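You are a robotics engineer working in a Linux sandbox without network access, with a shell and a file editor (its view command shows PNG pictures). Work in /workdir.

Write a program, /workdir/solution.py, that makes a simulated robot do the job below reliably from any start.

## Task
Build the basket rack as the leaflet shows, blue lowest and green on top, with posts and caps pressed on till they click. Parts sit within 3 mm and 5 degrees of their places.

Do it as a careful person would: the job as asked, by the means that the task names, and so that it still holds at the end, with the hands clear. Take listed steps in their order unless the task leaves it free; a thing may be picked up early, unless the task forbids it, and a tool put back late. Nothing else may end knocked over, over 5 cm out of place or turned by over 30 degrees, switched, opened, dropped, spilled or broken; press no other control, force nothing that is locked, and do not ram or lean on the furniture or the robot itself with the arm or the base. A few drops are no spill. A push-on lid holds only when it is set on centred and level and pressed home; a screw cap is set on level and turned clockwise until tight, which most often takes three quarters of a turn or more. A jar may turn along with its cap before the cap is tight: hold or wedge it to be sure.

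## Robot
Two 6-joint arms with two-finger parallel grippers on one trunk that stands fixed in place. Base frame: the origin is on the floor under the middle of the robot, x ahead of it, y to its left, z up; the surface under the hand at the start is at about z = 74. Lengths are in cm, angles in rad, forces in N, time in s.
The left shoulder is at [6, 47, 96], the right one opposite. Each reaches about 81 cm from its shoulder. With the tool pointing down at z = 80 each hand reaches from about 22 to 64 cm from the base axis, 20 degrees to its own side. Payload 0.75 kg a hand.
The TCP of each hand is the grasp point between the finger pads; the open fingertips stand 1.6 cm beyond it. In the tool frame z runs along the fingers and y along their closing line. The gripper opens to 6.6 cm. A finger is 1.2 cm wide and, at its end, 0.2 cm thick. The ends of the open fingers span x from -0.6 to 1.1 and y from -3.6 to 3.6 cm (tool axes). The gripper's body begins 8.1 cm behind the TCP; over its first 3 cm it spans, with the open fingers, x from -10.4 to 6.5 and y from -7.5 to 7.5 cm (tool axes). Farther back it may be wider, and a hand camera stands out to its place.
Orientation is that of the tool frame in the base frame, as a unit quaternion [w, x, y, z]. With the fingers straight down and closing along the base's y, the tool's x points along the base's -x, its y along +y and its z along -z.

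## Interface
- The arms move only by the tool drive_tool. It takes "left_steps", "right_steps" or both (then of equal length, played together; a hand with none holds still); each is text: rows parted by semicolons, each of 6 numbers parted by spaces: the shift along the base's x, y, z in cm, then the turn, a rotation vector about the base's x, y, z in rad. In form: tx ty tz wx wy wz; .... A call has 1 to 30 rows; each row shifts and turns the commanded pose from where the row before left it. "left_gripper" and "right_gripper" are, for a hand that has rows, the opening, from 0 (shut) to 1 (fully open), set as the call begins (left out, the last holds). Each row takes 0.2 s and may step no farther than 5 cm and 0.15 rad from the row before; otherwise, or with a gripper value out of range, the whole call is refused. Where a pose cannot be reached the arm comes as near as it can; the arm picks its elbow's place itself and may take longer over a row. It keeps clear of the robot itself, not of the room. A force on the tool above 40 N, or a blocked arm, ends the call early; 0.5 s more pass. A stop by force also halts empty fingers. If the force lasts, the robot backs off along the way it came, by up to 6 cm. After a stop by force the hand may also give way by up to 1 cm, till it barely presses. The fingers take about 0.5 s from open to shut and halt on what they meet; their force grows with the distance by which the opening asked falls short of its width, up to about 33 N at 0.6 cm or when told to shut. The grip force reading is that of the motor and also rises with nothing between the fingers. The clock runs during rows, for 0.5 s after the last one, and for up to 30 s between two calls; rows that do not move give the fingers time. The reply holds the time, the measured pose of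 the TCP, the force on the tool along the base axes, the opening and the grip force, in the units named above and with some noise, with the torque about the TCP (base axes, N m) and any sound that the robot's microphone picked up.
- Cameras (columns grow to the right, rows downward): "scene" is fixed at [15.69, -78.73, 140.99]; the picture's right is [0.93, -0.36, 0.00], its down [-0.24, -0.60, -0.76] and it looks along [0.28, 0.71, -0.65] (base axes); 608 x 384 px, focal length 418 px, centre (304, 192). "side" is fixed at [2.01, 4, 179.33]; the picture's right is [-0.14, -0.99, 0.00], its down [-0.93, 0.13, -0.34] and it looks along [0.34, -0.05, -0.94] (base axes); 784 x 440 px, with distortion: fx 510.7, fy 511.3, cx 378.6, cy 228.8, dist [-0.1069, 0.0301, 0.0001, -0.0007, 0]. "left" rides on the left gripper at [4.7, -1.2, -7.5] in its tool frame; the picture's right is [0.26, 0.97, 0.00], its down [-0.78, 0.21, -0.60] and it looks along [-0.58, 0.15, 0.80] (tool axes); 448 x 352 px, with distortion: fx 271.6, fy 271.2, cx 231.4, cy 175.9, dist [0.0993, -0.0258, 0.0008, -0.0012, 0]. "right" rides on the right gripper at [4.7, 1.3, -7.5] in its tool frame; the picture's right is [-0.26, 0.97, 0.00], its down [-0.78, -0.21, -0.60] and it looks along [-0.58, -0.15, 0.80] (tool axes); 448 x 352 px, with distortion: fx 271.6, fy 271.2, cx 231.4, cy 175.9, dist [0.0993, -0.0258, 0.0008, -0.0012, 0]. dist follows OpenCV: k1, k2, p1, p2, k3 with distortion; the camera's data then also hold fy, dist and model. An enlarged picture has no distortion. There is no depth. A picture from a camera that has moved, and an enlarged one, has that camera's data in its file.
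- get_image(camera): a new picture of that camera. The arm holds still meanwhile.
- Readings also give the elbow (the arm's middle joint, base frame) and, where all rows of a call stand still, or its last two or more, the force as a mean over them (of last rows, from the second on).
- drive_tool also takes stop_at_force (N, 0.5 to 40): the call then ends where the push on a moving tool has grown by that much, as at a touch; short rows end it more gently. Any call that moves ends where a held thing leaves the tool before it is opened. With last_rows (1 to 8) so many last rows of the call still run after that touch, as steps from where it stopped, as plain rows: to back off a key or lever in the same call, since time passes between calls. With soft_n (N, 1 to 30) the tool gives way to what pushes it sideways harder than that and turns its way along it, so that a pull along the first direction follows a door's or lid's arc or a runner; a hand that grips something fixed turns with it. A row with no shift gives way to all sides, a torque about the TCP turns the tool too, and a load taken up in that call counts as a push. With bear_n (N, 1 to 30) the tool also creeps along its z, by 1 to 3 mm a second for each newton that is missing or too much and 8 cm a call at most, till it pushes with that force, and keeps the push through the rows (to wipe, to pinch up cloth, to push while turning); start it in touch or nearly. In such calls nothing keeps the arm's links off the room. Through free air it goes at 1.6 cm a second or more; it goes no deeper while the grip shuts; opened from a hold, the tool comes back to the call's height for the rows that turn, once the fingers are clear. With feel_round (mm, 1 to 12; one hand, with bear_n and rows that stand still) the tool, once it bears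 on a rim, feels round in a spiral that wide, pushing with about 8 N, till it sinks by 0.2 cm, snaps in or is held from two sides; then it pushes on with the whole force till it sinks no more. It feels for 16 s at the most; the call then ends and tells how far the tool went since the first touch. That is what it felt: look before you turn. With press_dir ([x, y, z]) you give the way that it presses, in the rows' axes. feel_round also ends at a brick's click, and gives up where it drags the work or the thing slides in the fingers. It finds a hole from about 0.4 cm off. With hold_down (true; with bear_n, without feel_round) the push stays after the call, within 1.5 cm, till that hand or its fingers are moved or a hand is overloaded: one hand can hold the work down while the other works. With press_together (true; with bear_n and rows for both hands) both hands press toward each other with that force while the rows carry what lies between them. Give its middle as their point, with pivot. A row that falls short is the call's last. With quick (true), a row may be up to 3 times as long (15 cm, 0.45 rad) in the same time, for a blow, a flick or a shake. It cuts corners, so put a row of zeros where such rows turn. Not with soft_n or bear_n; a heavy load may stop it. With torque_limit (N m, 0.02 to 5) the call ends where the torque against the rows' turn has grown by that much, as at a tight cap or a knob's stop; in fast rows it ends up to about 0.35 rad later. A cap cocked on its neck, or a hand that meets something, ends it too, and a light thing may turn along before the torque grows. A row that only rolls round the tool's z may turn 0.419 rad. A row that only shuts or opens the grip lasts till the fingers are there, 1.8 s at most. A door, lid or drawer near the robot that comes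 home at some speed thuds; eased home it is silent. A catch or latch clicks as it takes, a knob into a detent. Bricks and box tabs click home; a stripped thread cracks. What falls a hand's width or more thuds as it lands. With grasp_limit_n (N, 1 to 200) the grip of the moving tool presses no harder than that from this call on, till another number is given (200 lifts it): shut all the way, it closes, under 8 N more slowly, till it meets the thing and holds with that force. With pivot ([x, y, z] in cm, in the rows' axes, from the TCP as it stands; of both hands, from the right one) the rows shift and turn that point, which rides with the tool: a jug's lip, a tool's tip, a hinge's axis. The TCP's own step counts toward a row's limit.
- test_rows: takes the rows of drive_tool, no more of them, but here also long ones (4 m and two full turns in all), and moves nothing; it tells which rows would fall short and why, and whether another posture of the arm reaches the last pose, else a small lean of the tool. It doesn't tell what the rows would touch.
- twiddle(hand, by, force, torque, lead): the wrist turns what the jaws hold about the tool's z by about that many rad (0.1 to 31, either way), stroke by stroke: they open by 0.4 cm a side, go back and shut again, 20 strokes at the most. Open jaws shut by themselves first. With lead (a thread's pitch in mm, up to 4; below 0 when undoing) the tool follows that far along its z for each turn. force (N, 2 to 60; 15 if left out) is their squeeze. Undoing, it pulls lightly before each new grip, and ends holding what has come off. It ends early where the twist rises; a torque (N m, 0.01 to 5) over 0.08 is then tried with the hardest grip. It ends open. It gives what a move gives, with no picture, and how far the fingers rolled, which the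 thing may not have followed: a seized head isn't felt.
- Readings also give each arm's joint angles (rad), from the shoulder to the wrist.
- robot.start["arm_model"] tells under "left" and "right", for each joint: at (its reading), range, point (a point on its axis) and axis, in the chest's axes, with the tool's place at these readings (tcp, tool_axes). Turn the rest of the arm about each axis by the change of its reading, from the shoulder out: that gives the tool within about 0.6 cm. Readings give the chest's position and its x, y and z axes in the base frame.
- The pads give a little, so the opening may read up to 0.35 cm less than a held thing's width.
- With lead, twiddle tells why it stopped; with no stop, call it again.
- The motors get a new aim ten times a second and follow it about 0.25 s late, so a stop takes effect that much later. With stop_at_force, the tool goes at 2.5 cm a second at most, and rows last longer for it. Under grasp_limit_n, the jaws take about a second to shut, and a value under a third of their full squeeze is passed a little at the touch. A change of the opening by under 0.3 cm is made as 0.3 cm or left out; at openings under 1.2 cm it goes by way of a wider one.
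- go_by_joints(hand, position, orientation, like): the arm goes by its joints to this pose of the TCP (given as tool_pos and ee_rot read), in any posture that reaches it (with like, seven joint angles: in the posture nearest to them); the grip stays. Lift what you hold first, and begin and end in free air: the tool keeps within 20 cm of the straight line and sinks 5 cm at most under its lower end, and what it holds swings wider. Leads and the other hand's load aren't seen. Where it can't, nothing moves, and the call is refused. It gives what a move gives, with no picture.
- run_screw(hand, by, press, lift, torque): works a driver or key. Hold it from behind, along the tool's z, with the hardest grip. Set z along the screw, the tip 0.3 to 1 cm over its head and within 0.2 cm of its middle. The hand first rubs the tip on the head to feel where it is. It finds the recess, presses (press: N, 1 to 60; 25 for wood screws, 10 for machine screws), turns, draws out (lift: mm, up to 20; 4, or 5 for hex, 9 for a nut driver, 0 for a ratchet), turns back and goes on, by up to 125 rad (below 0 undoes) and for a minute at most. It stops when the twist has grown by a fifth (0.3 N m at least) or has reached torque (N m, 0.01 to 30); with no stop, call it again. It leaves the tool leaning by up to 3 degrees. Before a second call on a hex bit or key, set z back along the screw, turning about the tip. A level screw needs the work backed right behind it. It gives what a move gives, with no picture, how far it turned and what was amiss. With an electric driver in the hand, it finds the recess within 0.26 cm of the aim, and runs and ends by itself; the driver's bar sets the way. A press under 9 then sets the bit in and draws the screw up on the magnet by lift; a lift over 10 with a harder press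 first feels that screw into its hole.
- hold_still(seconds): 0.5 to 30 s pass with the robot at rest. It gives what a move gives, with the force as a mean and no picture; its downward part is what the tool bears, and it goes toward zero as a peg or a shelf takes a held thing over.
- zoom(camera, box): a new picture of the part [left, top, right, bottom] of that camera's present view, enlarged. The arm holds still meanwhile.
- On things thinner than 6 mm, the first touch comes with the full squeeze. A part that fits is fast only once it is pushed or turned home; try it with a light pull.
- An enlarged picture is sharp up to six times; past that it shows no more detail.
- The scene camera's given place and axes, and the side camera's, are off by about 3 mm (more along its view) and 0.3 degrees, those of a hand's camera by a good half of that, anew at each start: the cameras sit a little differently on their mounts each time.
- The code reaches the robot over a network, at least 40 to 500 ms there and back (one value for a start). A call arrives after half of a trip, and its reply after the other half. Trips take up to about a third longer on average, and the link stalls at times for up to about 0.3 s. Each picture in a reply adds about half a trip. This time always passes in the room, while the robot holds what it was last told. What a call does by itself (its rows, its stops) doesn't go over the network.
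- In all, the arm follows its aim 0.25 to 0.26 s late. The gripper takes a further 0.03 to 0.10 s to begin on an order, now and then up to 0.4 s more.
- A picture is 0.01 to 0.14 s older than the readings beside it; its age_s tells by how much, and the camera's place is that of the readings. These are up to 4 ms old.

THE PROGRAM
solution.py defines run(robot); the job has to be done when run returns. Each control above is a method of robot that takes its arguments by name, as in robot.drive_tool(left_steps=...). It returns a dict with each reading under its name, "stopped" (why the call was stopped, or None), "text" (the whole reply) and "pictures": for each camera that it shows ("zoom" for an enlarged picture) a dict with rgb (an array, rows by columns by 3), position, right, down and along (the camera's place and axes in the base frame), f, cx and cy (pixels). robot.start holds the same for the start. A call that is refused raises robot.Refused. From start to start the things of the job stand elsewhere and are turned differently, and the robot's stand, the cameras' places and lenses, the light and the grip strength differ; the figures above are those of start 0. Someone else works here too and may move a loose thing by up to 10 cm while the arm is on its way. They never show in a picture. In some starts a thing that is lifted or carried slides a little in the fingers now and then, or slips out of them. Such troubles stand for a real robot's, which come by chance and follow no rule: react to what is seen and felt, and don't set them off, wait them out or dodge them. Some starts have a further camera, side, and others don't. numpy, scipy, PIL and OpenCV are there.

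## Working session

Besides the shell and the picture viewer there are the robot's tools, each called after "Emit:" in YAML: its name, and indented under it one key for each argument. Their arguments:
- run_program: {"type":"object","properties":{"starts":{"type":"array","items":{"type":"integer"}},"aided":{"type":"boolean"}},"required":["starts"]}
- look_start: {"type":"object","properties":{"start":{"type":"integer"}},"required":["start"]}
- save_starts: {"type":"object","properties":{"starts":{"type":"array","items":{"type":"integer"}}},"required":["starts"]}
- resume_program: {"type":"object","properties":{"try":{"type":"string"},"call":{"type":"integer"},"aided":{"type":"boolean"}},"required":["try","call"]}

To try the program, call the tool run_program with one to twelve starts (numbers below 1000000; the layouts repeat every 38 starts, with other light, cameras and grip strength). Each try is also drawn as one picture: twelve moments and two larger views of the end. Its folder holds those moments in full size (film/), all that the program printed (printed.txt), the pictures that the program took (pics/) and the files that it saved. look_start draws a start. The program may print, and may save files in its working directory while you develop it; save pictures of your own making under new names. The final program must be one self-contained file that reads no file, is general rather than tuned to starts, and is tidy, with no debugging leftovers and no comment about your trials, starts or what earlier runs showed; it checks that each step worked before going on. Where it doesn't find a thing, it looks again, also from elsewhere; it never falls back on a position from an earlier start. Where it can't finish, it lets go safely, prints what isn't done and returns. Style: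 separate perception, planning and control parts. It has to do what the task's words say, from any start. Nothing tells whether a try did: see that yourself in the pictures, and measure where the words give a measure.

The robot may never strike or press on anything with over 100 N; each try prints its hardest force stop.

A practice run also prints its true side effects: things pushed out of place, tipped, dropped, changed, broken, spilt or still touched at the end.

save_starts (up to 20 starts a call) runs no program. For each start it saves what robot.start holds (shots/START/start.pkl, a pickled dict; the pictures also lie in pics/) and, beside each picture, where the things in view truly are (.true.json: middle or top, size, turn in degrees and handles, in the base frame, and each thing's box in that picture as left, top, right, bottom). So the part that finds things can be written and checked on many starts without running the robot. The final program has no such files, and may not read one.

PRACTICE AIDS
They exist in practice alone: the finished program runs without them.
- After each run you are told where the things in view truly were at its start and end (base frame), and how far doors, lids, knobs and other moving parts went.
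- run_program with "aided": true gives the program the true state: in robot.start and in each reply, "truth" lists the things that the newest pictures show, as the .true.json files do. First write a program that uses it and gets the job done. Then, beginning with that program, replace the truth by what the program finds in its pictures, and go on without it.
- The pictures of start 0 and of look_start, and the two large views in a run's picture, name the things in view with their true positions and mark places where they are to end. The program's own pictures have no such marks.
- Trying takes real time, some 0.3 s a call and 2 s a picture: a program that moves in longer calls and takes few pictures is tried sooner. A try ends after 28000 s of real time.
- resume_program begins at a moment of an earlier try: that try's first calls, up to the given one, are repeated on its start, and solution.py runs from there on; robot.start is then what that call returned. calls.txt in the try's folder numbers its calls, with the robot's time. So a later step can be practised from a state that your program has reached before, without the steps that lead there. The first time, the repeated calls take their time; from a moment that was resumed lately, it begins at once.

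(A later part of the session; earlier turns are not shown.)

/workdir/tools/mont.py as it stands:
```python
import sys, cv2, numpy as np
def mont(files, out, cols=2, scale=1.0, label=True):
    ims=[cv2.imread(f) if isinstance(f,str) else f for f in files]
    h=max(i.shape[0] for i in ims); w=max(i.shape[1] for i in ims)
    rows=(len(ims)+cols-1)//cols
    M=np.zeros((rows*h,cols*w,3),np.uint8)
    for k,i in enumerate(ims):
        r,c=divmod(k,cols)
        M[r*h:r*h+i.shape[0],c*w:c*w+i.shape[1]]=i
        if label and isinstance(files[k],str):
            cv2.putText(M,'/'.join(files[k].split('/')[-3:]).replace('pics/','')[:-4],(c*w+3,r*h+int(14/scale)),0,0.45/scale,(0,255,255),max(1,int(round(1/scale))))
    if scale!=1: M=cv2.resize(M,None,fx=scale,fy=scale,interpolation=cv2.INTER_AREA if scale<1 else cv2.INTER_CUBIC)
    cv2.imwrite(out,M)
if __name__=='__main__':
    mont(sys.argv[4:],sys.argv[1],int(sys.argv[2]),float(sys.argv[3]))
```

View /workdir/runs/026_start139/film.png

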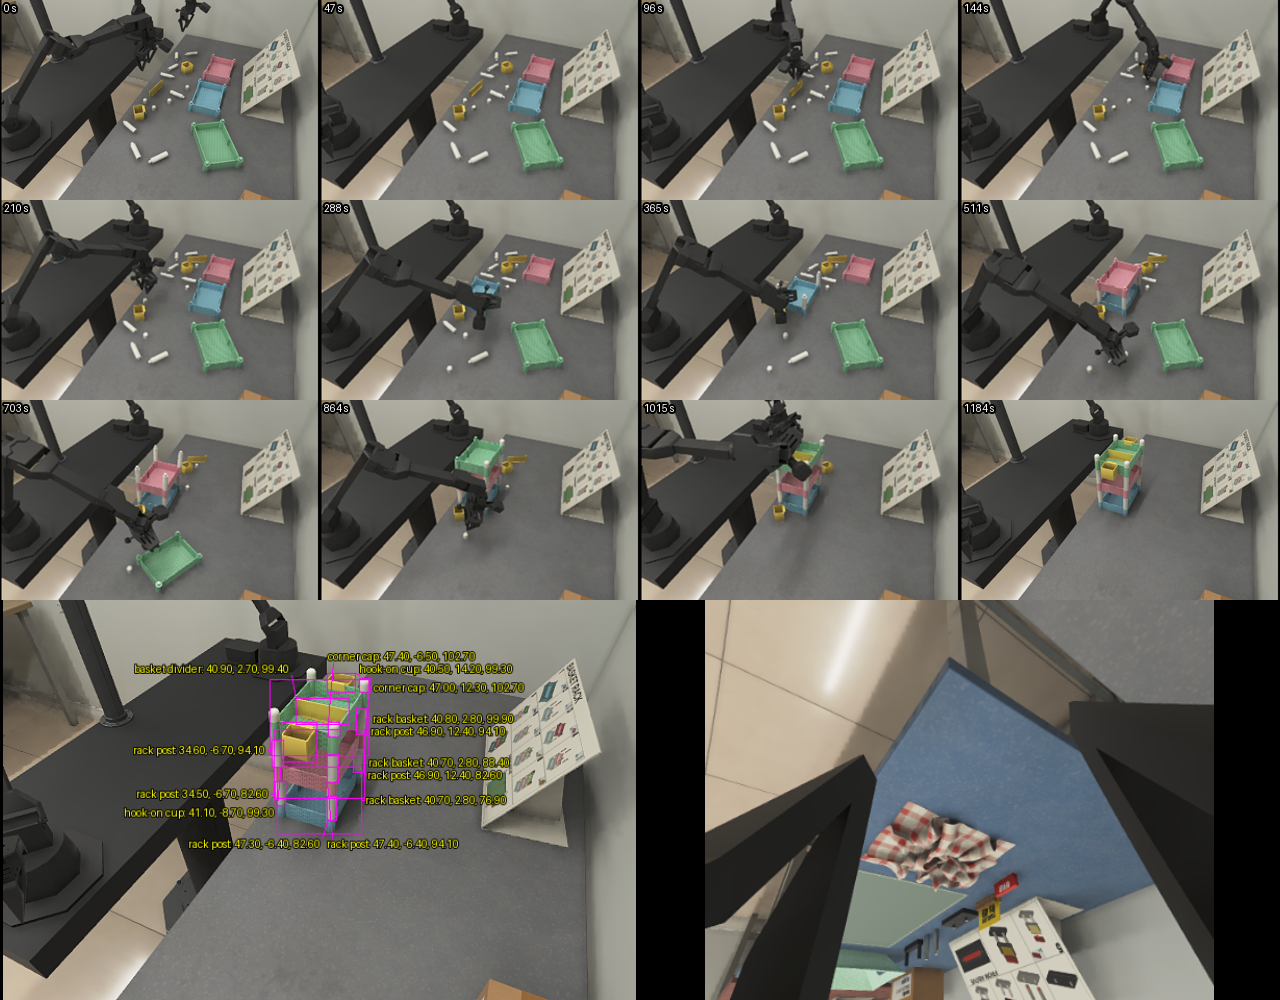

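Emit:
run_program:
  starts: [30,31,32,33,34,35,36,37,5003,77777]

```text
start 30: the program ran to its end; ended at 1453 s after 990 calls; force stops 0; side effects: none; picture: runs/027_start30/film.png
truly, at the start (base frame, cm): rack basket middle [52.7, 7.9, 76.8], turned -105.0 degrees; rack basket middle [53.3, 33.6, 76.8], turned -89.0 degrees; rack basket middle [61.7, -20.6, 76.8], turned 167.0 degrees; basket divider middle [37.9, 8.4, 76.0], turned -111.0 degrees; hook-on cup middle [26.6, 41.2, 76.5], turned 160.0 degrees; hook-on cup middle [29.1, -13.8, 76.5], turned -18.0 degrees; rack post middle [40.8, 30.3, 75.0], turned -125.0 degrees; rack post middle [39.5, 43.7, 75.0], turned -85.0 degrees; rack post middle [25.4, 13.9, 75.0], turned 93.0 degrees; rack post middle [38.0, 20.0, 75.0], turned -123.0 degrees; rack post middle [28.7, 4.1, 75.0], turned -160.0 degrees; rack post middle [39.5, -21.8, 75.0], turned -70.0 degrees; rack post middle [27.0, -32.4, 75.0], turned -8.0 degrees; rack post middle [40.3, -34.0, 75.0], turned 124.0 degrees; corner cap middle [26.3, 26.8, 75.2], turned -176.0 degrees; corner cap middle [43.4, -7.1, 75.2], turned 167.0 degrees
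truly, at the end (base frame, cm): rack basket middle [33.8, -0.5, 76.9], turned -101.0 degrees; rack basket middle [33.8, -0.5, 88.4], turned -101.0 degrees; rack basket middle [33.8, -0.5, 99.9], turned -101.0 degrees; basket divider middle [33.8, -0.6, 99.4], turned 169.0 degrees; hook-on cup middle [35.9, 10.7, 99.3], turned 169.0 degrees; hook-on cup middle [31.6, -11.8, 99.3], turned -11.0 degrees; rack post middle [41.9, 7.6, 82.6], turned 98.0 degrees; rack post middle [29.3, 10.0, 82.6], turned 52.0 degrees; rack post middle [29.3, 9.9, 94.1], turned 35.0 degrees; rack post middle [41.9, 7.5, 94.1], turned 65.0 degrees; rack post middle [38.3, -11.0, 94.1], turned -52.0 degrees; rack post middle [25.8, -8.5, 82.6], turned -42.0 degrees; rack post middle [25.8, -8.6, 94.1], turned 140.0 degrees; rack post middle [38.4, -10.9, 82.6], turned -41.0 degrees; corner cap middle [29.3, 9.9, 102.7], turned 65.0 degrees; corner cap middle [25.8, -8.6, 102.7], turned -164.0 degrees
Setback: a basket seems to have been moved
The rack is built.

start 31: the program ran to its end; ended at 1165 s after 946 calls; force stops 0; side effects: none; picture: runs/027_start31/film.png
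truly, at the start (base frame, cm): rack basket middle [47.0, -2.0, 76.8], turned -90.0 degrees; rack basket middle [50.4, 31.7, 76.8], turned -98.0 degrees; rack basket middle [60.4, -33.2, 76.8], turned -162.0 degrees; basket divider middle [33.7, -5.5, 76.0], turned -60.0 degrees; hook-on cup middle [32.9, 27.1, 76.5], turned -174.0 degrees; hook-on cup middle [35.0, -42.7, 76.5], turned -68.0 degrees; rack post middle [31.5, 7.9, 75.0], turned -176.0 degrees; rack post middle [24.2, 29.1, 75.0], turned -106.0 degrees; rack post middle [34.1, 16.8, 75.0], turned -69.0 degrees; rack post middle [25.7, 13.6, 75.0], turned 168.0 degrees; rack post middle [28.5, -31.3, 75.0], turned 154.0 degrees; rack post middle [24.9, -4.5, 75.0], turned -111.0 degrees; rack post middle [42.8, -18.6, 75.0], turned 142.0 degrees; rack post middle [24.4, -15.1, 75.0], turned -110.0 degrees; corner cap middle [35.8, 34.6, 75.2], turned -162.0 degrees; corner cap middle [43.4, -27.7, 75.2], turned -60.0 degrees
truly, at the end (base frame, cm): rack basket middle [37.3, 0.3, 76.9], turned -79.0 degrees; rack basket middle [37.3, 0.3, 88.4], turned -79.0 degrees; rack basket middle [37.3, 0.3, 99.9], turned -79.0 degrees; basket divider middle [37.2, 0.4, 99.4], turned 12.0 degrees; hook-on cup middle [35.0, 11.6, 99.3], turned -169.0 degrees; hook-on cup middle [39.3, -10.9, 99.3], turned 11.0 degrees; rack post middle [29.2, 8.2, 82.6], turned 25.0 degrees; rack post middle [29.1, 8.3, 94.1], turned 103.0 degrees; rack post middle [41.7, 10.8, 94.1], turned 57.0 degrees; rack post middle [41.7, 10.8, 82.6], turned -129.0 degrees; rack post middle [32.9, -10.1, 94.1], turned -50.0 degrees; rack post middle [45.5, -7.6, 82.6], turned -53.0 degrees; rack post middle [32.9, -10.2, 82.6],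 turned -64.0 degrees; rack post middle [45.4, -7.6, 94.1], turned -45.0 degrees; corner cap middle [41.7, 10.8, 102.7], turned -66.0 degrees; corner cap middle [45.4, -7.6, 102.7], turned -150.0 degrees
The rack is built.

start 32: the program ran to its end; ended at 1259 s after 884 calls; force stops 0; side effects: none; picture: runs/027_start32/film.png
truly, at the start (base frame, cm): rack basket middle [52.0, -2.0, 76.8], turned -90.0 degrees; rack basket middle [56.3, 37.8, 76.8], turned -77.0 degrees; rack basket middle [68.0, -25.5, 76.8], turned 82.0 degrees; basket divider middle [31.3, -4.5, 76.0], turned -113.0 degrees; hook-on cup middle [30.6, 17.2, 76.5], turned -48.0 degrees; hook-on cup middle [40.9, -46.2, 76.5], turned 125.0 degrees; rack post middle [62.2, 15.5, 75.0], turned 101.0 degrees; rack post middle [37.2, 7.0, 75.0], turned -4.0 degrees; rack post middle [40.9, 0.1, 75.0], turned 121.0 degrees; rack post middle [36.4, 37.2, 75.0], turned -64.0 degrees; rack post middle [39.9, -25.1, 75.0], turned -100.0 degrees; rack post middle [31.0, -21.3, 75.0], turned 100.0 degrees; rack post middle [38.1, -8.7, 75.0], turned 101.0 degrees; rack post middle [31.3, -33.2, 75.0], turned -102.0 degrees; corner cap middle [55.0, 13.6, 75.2], turned -126.0 degrees; corner cap middle [39.0, -33.3, 75.2], turned -126.0 degrees
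truly, at the end (base frame, cm): rack basket middle [35.4, -0.3, 76.9], turned -90.0 degrees; rack basket middle [35.4, -0.3, 88.4], turned -90.0 degrees; rack basket middle [35.5, -0.2, 99.9], turned 90.0 degrees; basket divider middle [35.5, -0.2, 99.4], turned 0.0 degrees; hook-on cup middle [35.4, 11.2, 99.3], turned -180.0 degrees; hook-on cup middle [35.5, -11.7, 99.3], turned 0.0 degrees; rack post middle [41.8, 9.1, 82.6], turned -150.0 degrees; rack post middle [41.8, 9.1, 94.1], turned 50.0 degrees; rack post middle [29.0, 9.1, 82.6], turned 80.0 degrees; rack post middle [29.0, 9.1, 94.1], turned 60.0 degrees; rack post middle [41.8, -9.7, 82.6], turned 150.0 degrees; rack post middle [29.0, -9.7, 94.1], turned -61.0 degrees; rack post middle [41.8, -9.7, 94.1], turned -70.0 degrees; rack post middle [29.0, -9.7, 82.6], turned -60.0 degrees; corner cap middle [29.0, 9.2, 102.7], turned 158.0 degrees; corner cap middle [41.9, -9.6, 102.7], turned 41.0 degrees
The rack is built.

start 33: the program ran to its end; ended at 1300 s after 908 calls; force stops 0; side effects: none; picture: runs/027_start33/film.png
truly, at the start (base frame, cm): rack basket middle [48.0, 3.4, 76.8], turned -91.0 degrees; rack basket middle [51.7, 39.3, 76.8], turned 165.0 degrees; rack basket middle [56.9, -24.6, 76.8], turned 32.0 degrees; basket divider middle [30.9, 29.6, 76.0], turned 4.0 degrees; hook-on cup middle [52.1, 23.6, 76.5], turned -59.0 degrees; hook-on cup middle [26.4, -32.9, 76.5], turned -61.0 degrees; rack post middle [32.9, 10.6, 75.0], turned 42.0 degrees; rack post middle [25.7, 22.6, 75.0], turned -141.0 degrees; rack post middle [26.1, 42.6, 75.0], turned -77.0 degrees; rack post middle [41.4, 22.3, 75.0], turned -96.0 degrees; rack post middle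 [38.8, -43.0, 75.0], turned -62.0 degrees; rack post middle [28.6, -44.9, 75.0], turned 69.0 degrees; rack post middle [38.2, -27.4, 75.0], turned 19.0 degrees; rack post middle [30.5, -10.8, 75.0], turned 50.0 degrees; corner cap middle [23.3, -7.4, 75.2], turned 0.0 degrees; corner cap middle [36.8, 21.1, 75.2], turned 58.0 degrees
truly, at the end (base frame, cm): rack basket middle [37.1, 1.2, 76.9], turned -90.0 degrees; rack basket middle [37.1, 1.1, 88.4], turned 90.0 degrees; rack basket middle [37.1, 1.0, 99.9], turned 90.0 degrees; basket divider middle [37.1, 1.0, 99.4], turned -180.0 degrees; hook-on cup middle [37.1, 12.5, 99.3], turned -180.0 degrees; hook-on cup middle [37.2, -10.4, 99.3], turned 0.0 degrees; rack post middle [43.4, 10.6, 82.6], turned 101.0 degrees; rack post middle [30.6, 10.5, 94.1], turned 60.0 degrees; rack post middle [43.4, 10.6, 94.1], turned 61.0 degrees; rack post middle [30.7, -8.3, 94.1], turned 66.0 degrees; rack post middle [43.5, -8.2, 82.6], turned 151.0 degrees; rack post middle [30.7, -8.3, 82.6], turned -82.0 degrees; rack post middle [43.5, -8.2, 94.1], turned -68.0 degrees; rack post middle [30.6, 10.5, 82.6], turned -94.0 degrees; corner cap middle [43.6, -8.3, 102.7], turned -171.0 degrees; corner cap middle [43.4, 10.5, 102.7], turned -178.0 degrees
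Setback: the fingers shut to 0.00 cm on the post
Setback: the post lies otherwise than was thought
The rack is built.

start 34: the program ran to its end; ended at 1321 s after 1082 calls; force stops 0; side effects: none; picture: runs/027_start34/film.png
truly, at the start (base frame, cm): rack basket middle [42.0, 8.0, 76.8], turned -90.0 degrees; rack basket middle [44.4, 40.5, 76.8], turned -94.0 degrees; rack basket middle [51.6, -22.6, 76.8], turned -122.0 degrees; basket divider middle [35.1, -14.3, 76.0], turned -96.0 degrees; hook-on cup middle [29.4, 36.7, 76.5], turned -152.0 degrees; hook-on cup middle [26.2, -35.5, 76.5], turned -179.0 degrees; rack post middle [19.8, 56.0, 75.0], turned 86.0 degrees; rack post middle [20.7, 5.1, 75.0], turned -126.0 degrees; rack post middle [30.2, 46.5, 75.0], turned -98.0 degrees; rack post middle [35.6, 23.0, 75.0], turned -16.0 degrees; rack post middle [23.9, -20.6, 75.0], turned 33.0 degrees; rack post middle [29.7, -7.6, 75.0], turned 43.0 degrees; rack post middle [33.8, -28.4, 75.0], turned -4.0 degrees; rack post middle [28.6, -20.9, 75.0], turned -126.0 degrees; corner cap middle [52.5, -5.6, 75.2], turned -120.0 degrees; corner cap middle [21.2, -5.0, 75.2], turned 18.0 degrees
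truly, at the end (base frame, cm): rack basket middle [36.6, 1.7, 76.9], turned -90.0 degrees; rack basket middle [36.6, 1.8, 88.4], turned 90.0 degrees; rack basket middle [36.6, 1.9, 99.9], turned -90.0 degrees; basket divider middle [36.7, 1.9, 99.4], turned 0.0 degrees; hook-on cup middle [36.6, 13.3, 99.3], turned 180.0 degrees; hook-on cup middle [36.6, -9.6, 99.3], turned 0.0 degrees; rack post middle [30.3, 11.2, 94.1], turned -7.0 degrees; rack post middle [43.1, 11.2, 94.1], turned 110.0 degrees; rack post middle [30.3, 11.2, 82.6], turned 60.0 degrees; rack post middle [43.1, 11.1, 82.6], turned 61.0 degrees; rack post middle [43.0, -7.6, 94.1], turned -74.0 degrees; rack post middle [43.0, -7.7, 82.6], turned -50.0 degrees; rack post middle [30.2, -7.6, 82.6], turned -99.0 degrees; rack post middle [30.2, -7.6, 94.1], turned -60.0 degrees; corner cap middle [30.2, -7.5, 102.7], turned -74.0 degrees; corner cap middle [43.1, 11.3, 102.7], turned 50.0 degrees
Setback: the divider doesn't sit in its seat
The rack is built.

start 35: the program ran to its end; ended at 1299 s after 983 calls; force stops 0; side effects: none; picture: runs/027_start35/film.png
truly, at the start (base frame, cm): rack basket middle [44.5, 5.9, 76.8], turned -95.0 degrees; rack basket middle [48.0, 45.5, 76.8], turned 7.0 degrees; rack basket middle [58.2, -29.2, 76.8], turned -178.0 degrees; basket divider middle [23.3, 6.5, 76.0], turned -91.0 degrees; hook-on cup middle [25.6, 52.5, 76.5], turned 171.0 degrees; hook-on cup middle [26.3, -5.0, 76.5], turned 168.0 degrees; rack post middle [30.8, 21.0, 75.0], turned -78.0 degrees; rack post middle [30.0, 11.2, 75.0], turned 144.0 degrees; rack post middle [25.2, 31.1, 75.0], turned -99.0 degrees; rack post middle [28.6, 43.5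, 75.0], turned -145.0 degrees; rack post middle [33.1, -9.5, 75.0], turned 96.0 degrees; rack post middle [59.8, 2.4, 75.0], turned -177.0 degrees; rack post middle [26.4, -29.5, 75.0], turned -56.0 degrees; rack post middle [38.0, -25.6, 75.0], turned -118.0 degrees; corner cap middle [47.2, 27.4, 75.2], turned 73.0 degrees; corner cap middle [37.8, 23.4, 75.2], turned 82.0 degrees
truly, at the end (base frame, cm): rack basket middle [38.8, -0.6, 76.9], turned -90.0 degrees; rack basket middle [38.7, -0.6, 88.4], turned -90.0 degrees; rack basket middle [38.7, -0.7, 99.9], turned -90.0 degrees; basket divider middle [38.6, -0.7, 99.4], turned 0.0 degrees; hook-on cup middle [38.6, 10.8, 99.3], turned -180.0 degrees; hook-on cup middle [38.6, -12.1, 99.3], turned 0.0 degrees; rack post middle [32.3, -10.0, 94.1], turned 135.0 degrees; rack post middle [32.3, 8.8, 82.6], turned 50.0 degrees; rack post middle [32.3, 8.8, 94.1], turned 51.0 degrees; rack post middle [45.1, 8.8, 94.1], turned 61.0 degrees; rack post middle [45.1, -10.0, 94.1], turned -65.0 degrees; rack post middle [45.1, 8.8, 82.6], turned -115.0 degrees; rack post middle [45.2, -10.0, 82.6], turned -100.0 degrees; rack post middle [32.4, -10.0, 82.6], turned -61.0 degrees; corner cap middle [45.1, 8.7, 102.7], turned -178.0 degrees; corner cap middle [32.3, 8.7, 102.7], turned 70.0 degrees
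Setback: the cap isn't where it was
The rack is built.

start 36: the program ran to its end; ended at 1041 s after 955 calls; force stops 0; side effects: none; picture: runs/027_start36/film.png
truly, at the start (base frame, cm): rack basket middle [54.7, -5.5, 76.8], turned -103.0 degrees; rack basket middle [56.6, 20.4, 76.8], turned 104.0 degrees; rack basket middle [53.5, -47.2, 76.8], turned 91.0 degrees; basket divider middle [60.0, -21.7, 76.0], turned -2.0 degrees; hook-on cup middle [38.5, 28.1, 76.5], turned -123.0 degrees; hook-on cup middle [31.3, -49.0, 76.5], turned -130.0 degrees; rack post middle [32.8, 7.4, 75.0], turned -78.0 degrees; rack post middle [32.1, -1.9, 75.0], turned -5.0 degrees; rack post middle [57.3, 39.8, 75.0], turned 114.0 degrees; rack post middle [33.7, 37.8, 75.0], turned -98.0 degrees; rack post middle [35.4, -19.6, 75.0], turned 71.0 degrees; rack post middle [62.6, -29.0, 75.0], turned 150.0 degrees; rack post middle [41.4, -56.6, 75.0], turned 102.0 degrees; rack post middle [34.7, -38.6, 75.0], turned 0.0 degrees; corner cap middle [30.4, 24.3, 75.2], turned -119.0 degrees; corner cap middle [29.0, 16.6, 75.2], turned 36.0 degrees
truly, at the end (base frame, cm): rack basket middle [36.0, -0.2, 76.9], turned -89.0 degrees; rack basket middle [35.9, -0.3, 88.4], turned 91.0 degrees; rack basket middle [35.9, -0.3, 99.9], turned 91.0 degrees; basket divider middle [35.9, -0.3, 99.4], turned 1.0 degrees; hook-on cup middle [35.8, 11.1, 99.3], turned -179.0 degrees; hook-on cup middle [36.2, -11.8, 99.3], turned 1.0 degrees; rack post middle [29.4, 9.1, 82.6], turned 73.0 degrees; rack post middle [29.7, -9.7, 82.6], turned -71.0 degrees; rack post middle [29.4, 9.0, 94.1], turned 31.0 degrees; rack post middle [42.2, 9.3,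 82.6], turned -148.0 degrees; rack post middle [42.2, 9.3, 94.1], turned -117.0 degrees; rack post middle [42.5, -9.5, 94.1], turned -62.0 degrees; rack post middle [42.5, -9.5, 82.6], turned -59.0 degrees; rack post middle [29.7, -9.8, 94.1], turned -54.0 degrees; corner cap middle [29.4, 9.0, 102.7], turned -114.0 degrees; corner cap middle [42.2, 9.2, 102.7], turned 74.0 degrees
Setback: the basket isn't where it was
Setback: the post isn't where it was
The rack is built.

start 37: the program ran to its end; ended at 986 s after 929 calls; force stops 0; side effects: none; picture: runs/027_start37/film.png
truly, at the start (base frame, cm): rack basket middle [54.3, 15.6, 76.8], turned 72.0 degrees; rack basket middle [45.5, 44.2, 76.8], turned -75.0 degrees; rack basket middle [51.0, -24.8, 76.8], turned 33.0 degrees; basket divider middle [23.2, 13.5, 76.0], turned -88.0 degrees; hook-on cup middle [30.3, 37.1, 76.5], turned 104.0 degrees; hook-on cup middle [35.1, 7.2, 76.5], turned -23.0 degrees; rack post middle [31.4, 15.2, 75.0], turned 16.0 degrees; rack post middle [37.9, 23.7, 75.0], turned 49.0 degrees; rack post middle [27.6, 54.7, 75.0], turned -171.0 degrees; rack post middle [29.9, 44.3, 75.0], turned 42.0 degrees; rack post middle [27.6, -19.3, 75.0], turned 10.0 degrees; rack post middle [30.0, -30.6, 75.0], turned 74.0 degrees; rack post middle [30.1, -24.0, 75.0], turned -130.0 degrees; rack post middle [31.3, -3.3, 75.0], turned -84.0 degrees; corner cap middle [23.4, 37.4, 75.2], turned -121.0 degrees; corner cap middle [25.9, 25.7, 75.2], turned 101.0 degrees
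truly, at the end (base frame, cm): rack basket middle [35.3, -0.2, 76.9], turned 80.0 degrees; rack basket middle [35.3, -0.2, 88.4], turned -100.0 degrees; rack basket middle [35.3, -0.3, 99.9], turned 80.0 degrees; basket divider middle [35.2, -0.3, 99.4], turned 170.0 degrees; hook-on cup middle [37.3, 11.0, 99.3], turned 170.0 degrees; hook-on cup middle [33.3, -11.5, 99.3], turned -10.0 degrees; rack post middle [43.2, 8.0, 82.6], turned 107.0 degrees; rack post middle [30.6, 10.1, 82.6], turned 49.0 degrees; rack post middle [30.6, 10.1, 94.1], turned 51.0 degrees; rack post middle [43.3, 8.0, 94.1], turned 66.0 degrees; rack post middle [27.5, -8.4, 82.6], turned -71.0 degrees; rack post middle [27.4, -8.4, 94.1], turned -72.0 degrees; rack post middle [40.0, -10.6, 94.1], turned -55.0 degrees; rack post middle [40.1, -10.6, 82.6], turned -44.0 degrees; corner cap middle [30.6, 10.1, 102.7], turned 90.0 degrees; corner cap middle [27.4, -8.4, 102.7], turned -83.0 degrees
The rack is built.

start 5003: the program ran to its end; ended at 1264 s after 989 calls; force stops 0; side effects: none; picture: runs/027_start5003/film.png
truly, at the start (base frame, cm): rack basket middle [63.2, 11.1, 76.8], turned -87.0 degrees; rack basket middle [63.2, 37.9, 76.8], turned -90.0 degrees; rack basket middle [72.7, -15.2, 76.8], turned 122.0 degrees; basket divider middle [36.2, 7.6, 76.0], turned -100.0 degrees; hook-on cup middle [45.0, 31.5, 76.5], turned 54.0 degrees; hook-on cup middle [36.8, -12.2, 76.5], turned -55.0 degrees; rack post middle [42.1, 49.9, 75.0], turned -142.0 degrees; rack post middle [37.1, 21.4, 75.0], turned 2.0 degrees; rack post middle [34.3, 43.6, 75.0], turned 109.0 degrees; rack post middle [37.0, 30.9, 75.0], turned 66.0 degrees;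 rack post middle [48.0, 8.4, 75.0], turned -10.0 degrees; rack post middle [54.0, -29.6, 75.0], turned -127.0 degrees; rack post middle [35.8, -20.3, 75.0], turned 160.0 degrees; rack post middle [44.2, -30.2, 75.0], turned 140.0 degrees; corner cap middle [34.8, -2.7, 75.2], turned 39.0 degrees; corner cap middle [45.9, 2.1, 75.2], turned 136.0 degrees
truly, at the end (base frame, cm): rack basket middle [40.1, 3.1, 76.9], turned -89.0 degrees; rack basket middle [40.1, 3.1, 88.4], turned -89.0 degrees; rack basket middle [40.1, 3.2, 99.9], turned -89.0 degrees; basket divider middle [40.1, 3.2, 99.4], turned -179.0 degrees; hook-on cup middle [39.9, 14.6, 99.3], turned -179.0 degrees; hook-on cup middle [40.3, -8.3, 99.3], turned 1.0 degrees; rack post middle [46.4, 12.6, 94.1], turned 77.0 degrees; rack post middle [33.8, -6.3, 94.1], turned 147.0 degrees; rack post middle [33.6, 12.4, 82.6], turned 76.0 degrees; rack post middle [33.6, 12.5, 94.1], turned 62.0 degrees; rack post middle [46.4, 12.6, 82.6], turned 64.0 degrees; rack post middle [46.6, -6.2, 94.1], turned -74.0 degrees; rack post middle [33.8, -6.4, 82.6], turned -60.0 degrees; rack post middle [46.6, -6.2, 82.6], turned -75.0 degrees; corner cap middle [46.6, -6.1, 102.7], turned 134.0 degrees; corner cap middle [33.6, 12.5, 102.7], turned -96.0 degrees
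The rack is built.

start 77777: the program ran to its end; ended at 1524 s after 990 calls; force stops 0; side effects: none; picture: runs/027_start77777/film.png
truly, at the start (base frame, cm): rack basket middle [55.7, 5.8, 76.8], turned 81.0 degrees; rack basket middle [48.5, 28.2, 76.8], turned 172.0 degrees; rack basket middle [62.0, -26.5, 76.8], turned -17.0 degrees; basket divider middle [29.1, -3.6, 76.0], turned 16.0 degrees; hook-on cup middle [43.2, 45.7, 76.5], turned -149.0 degrees; hook-on cup middle [42.0, -10.4, 76.5], turned 91.0 degrees; rack post middle [29.9, 46.7, 75.0], turned -172.0 degrees; rack post middle [27.4, 12.9, 75.0], turned 21.0 degrees; rack post middle [28.4, 4.8, 75.0], turned -62.0 degrees; rack post middle [33.5, 31.7, 75.0], turned -80.0 degrees; rack post middle [34.1, -15.2, 75.0], turned 56.0 degrees; rack post middle [38.5, 9.5, 75.0], turned -106.0 degrees; rack post middle [48.7, -48.1, 75.0], turned -84.0 degrees; rack post middle [35.5, -42.3, 75.0], turned -56.0 degrees; corner cap middle [57.8, -12.5, 75.2], turned 32.0 degrees; corner cap middle [26.3, 25.8, 75.2], turned -9.0 degrees
truly, at the end (base frame, cm): rack basket middle [40.7, -0.1, 76.9], turned 79.0 degrees; rack basket middle [40.7, -0.1, 88.4], turned 79.0 degrees; rack basket middle [40.7, -0.1, 99.9], turned 79.0 degrees; basket divider middle [40.6, -0.1, 99.4], turned 169.0 degrees; hook-on cup middle [42.9, 11.1, 99.3], turned 169.0 degrees; hook-on cup middle [38.4, -11.4, 99.3], turned -11.0 degrees; rack post middle [36.3, 10.4, 94.1], turned 50.0 degrees; rack post middle [48.8, 7.9, 82.6], turned -151.0 degrees; rack post middle [32.6, -8.0, 82.6], turned -98.0 degrees; rack post middle [48.8, 7.9, 94.1], turned 79.0 degrees; rack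 post middle [32.6, -8.0, 94.1], turned -60.0 degrees; rack post middle [36.2, 10.4, 82.6], turned -142.0 degrees; rack post middle [45.1, -10.5, 82.6], turned 154.0 degrees; rack post middle [45.1, -10.6, 94.1], turned -72.0 degrees; corner cap middle [32.5, -8.1, 102.7], turned 102.0 degrees; corner cap middle [48.8, 7.8, 102.7], turned 141.0 degrees
The rack is built.
```

```bash
cd /workdir; cmp solution.py runs/027_start30/solution.py && cmp solution.py tmp/solution_v11.py && echo same; python - <<'E'
import glob,cv2,numpy as np,sys
sys.path.insert(0,'tools')
from mont import mont
ims=[]
for d in [f'runs/027_start{n}' for n in (30,31,32,33,34,35,36,37,5003,77777)]+[f'runs/026_start{n}' for n in (139,105,136,140)]:
    f=sorted(glob.glob(d+'/film/*.png'))[-1]; im=cv2.imread(f)
    big=cv2.imread(d+'/film.png')[600:1000,0:640]
    m=(big[...,0]>200)&(big[...,1]<60)&(big[...,2]>200); ys,xs=np.nonzero(m)
    s=im.shape[0]/400; cx=int(((xs.min()+xs.max())/2-3)*s); cy=int((ys.min()+ys.max())/2*s); h=int((ys.max()-ys.min())*s*.62); w=int(h*.75)
    p=cv2.copyMakeBorder(im,300,300,300,300,0); c=cv2.resize(p[cy+300-h:cy+300+h,cx+300-w:cx+300+w],(300,400),interpolation=cv2.INTER_CUBIC)
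    cv2.putText(c,d.split('start')[1],(4,20),0,.7,(0,255,255),2); ims.append(c)
mont(ims,'tmp/ends.png',5)
E
```

```text
same
```

View /workdir/tmp/ends.png

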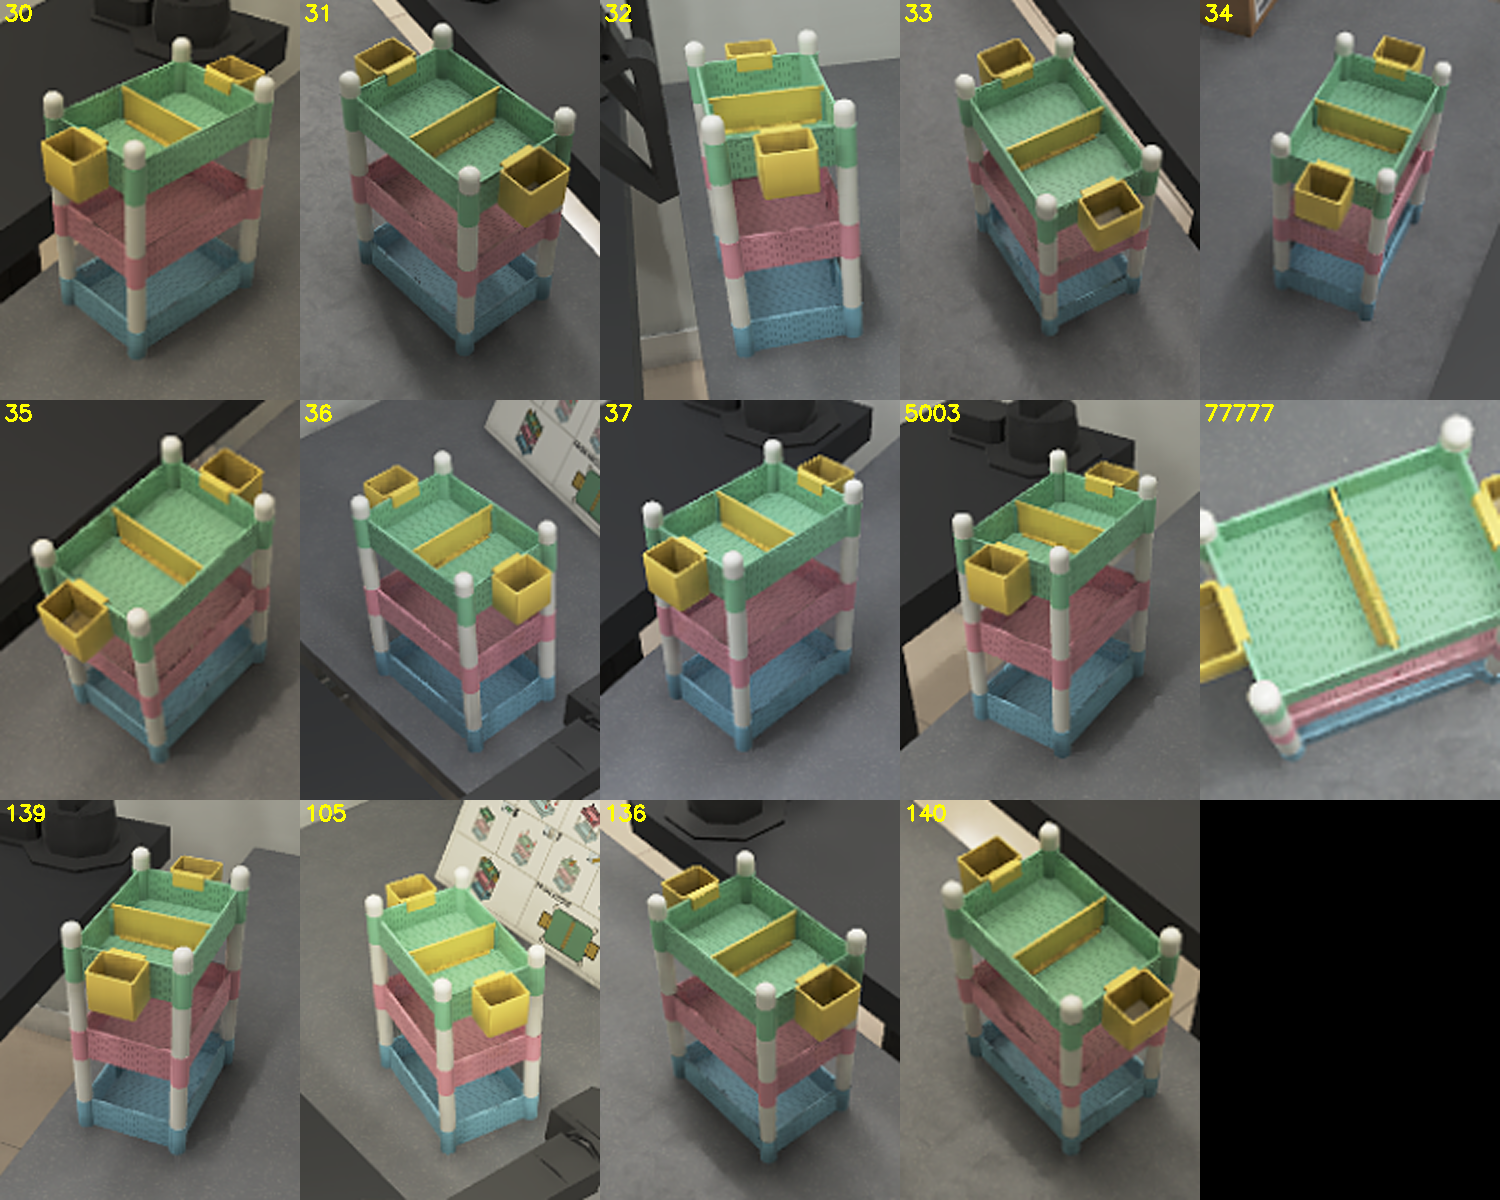

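```bash
cd /workdir && cp "$(ls runs/027_start77777/film/*.png | tail -1)" tmp/e77.png; grep -n -B12 -A4 "fingers shut to" solution.py; grep -n -B14 "lies otherwise" solution.py; cat runs/027_start33/printed.txt; grep -n -i "thud\|stop\|left the" runs/027_*/calls.txt | head; awk '{print $4}' runs/027_start33/calls.txt | sort | uniq -c; ls runs/027_start33/pics | grep png | grep "scene\|side" | tr '\n' ' ' | cut -c1-1500
```

```text
2332-        if body.kind in ("post", "cap") and abs(body.pose[2, 2]) > 0.9:
2333-            motion = frame(body.pose[:3, 3] - planned[:3, 3])
2334-        tool = motion @ stance.tool
2335-        if norm(difference(tool, stance.tool) * ERROR_WEIGHTS) > 1.2:
2336-            raise Setback(f"the {body.kind} lies otherwise than was thought")
2337-        self.slide(arm, shifted(tool, 0.25 * UP))
2338-        arm.nudge(tool)
2339-        arm.settle(tool, 0.14, 2)
2340-        arm.grip(0.0)
2341-        width = arm.opening
2342-        if not max(grasp.width - 0.4, EMPTY) < width < grasp.width + 0.1 + 2 * abs(grasp.skew):
2343-            arm.grip(stance.opening)
2344:            raise Setback(f"the fingers shut to {width:.2f} cm on the {body.kind}")
2345-        self.holder, self.held, self.resting, body.raised = arm, body, body.pose, True
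2346-        self.hold = inverse(arm.tool) @ tool @ inverse(grasp.pose)
2347-        self.slide(arm, shifted(tool, stance.lift))
2348-
2322-    def pick(self, transfer):
2323-        arm, stance, grasp = self.arms[transfer.side], transfer.pick, transfer.grasp
2324-        body, self.focus = stance.subject, stance.subject.middle
2325-        self.origin = stance
2326-        self.park(self.other(arm))
2327-        self.travel(arm, stance.room.posture(shifted(stance.tool, stance.way)), stance.opening)
2328-        planned = body.pose
2329-        self.check_on(arm, body)
2330-        self.check_around()
2331-        motion = body.pose @ inverse(planned)
2332-        if body.kind in ("post", "cap") and abs(body.pose[2, 2]) > 0.9:
2333-            motion = frame(body.pose[:3, 3] - planned[:3, 3])
2334-        tool = motion @ stance.tool
2335-        if norm(difference(tool, stance.tool) * ERROR_WEIGHTS) > 1.2:
2336:            raise Setback(f"the {body.kind} lies otherwise than was thought")
Setback: the fingers shut to 0.00 cm on the post
Setback: the post lies otherwise than was thought
The rack is built.
    490 drive_tool
      8 go_by_joints
      6 hold_still
    404 zoom
000_scene.png 000_side.png 
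```

View /workdir/tmp/e77.png

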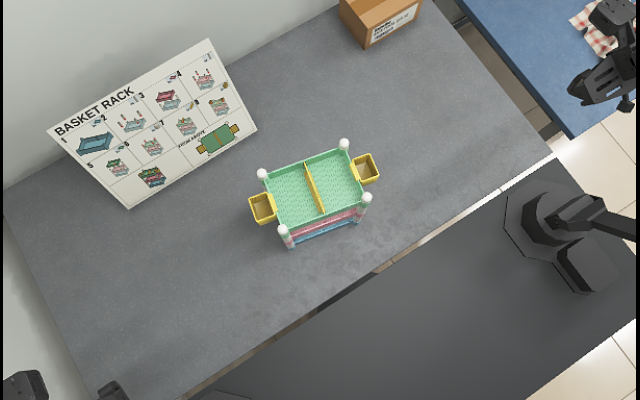

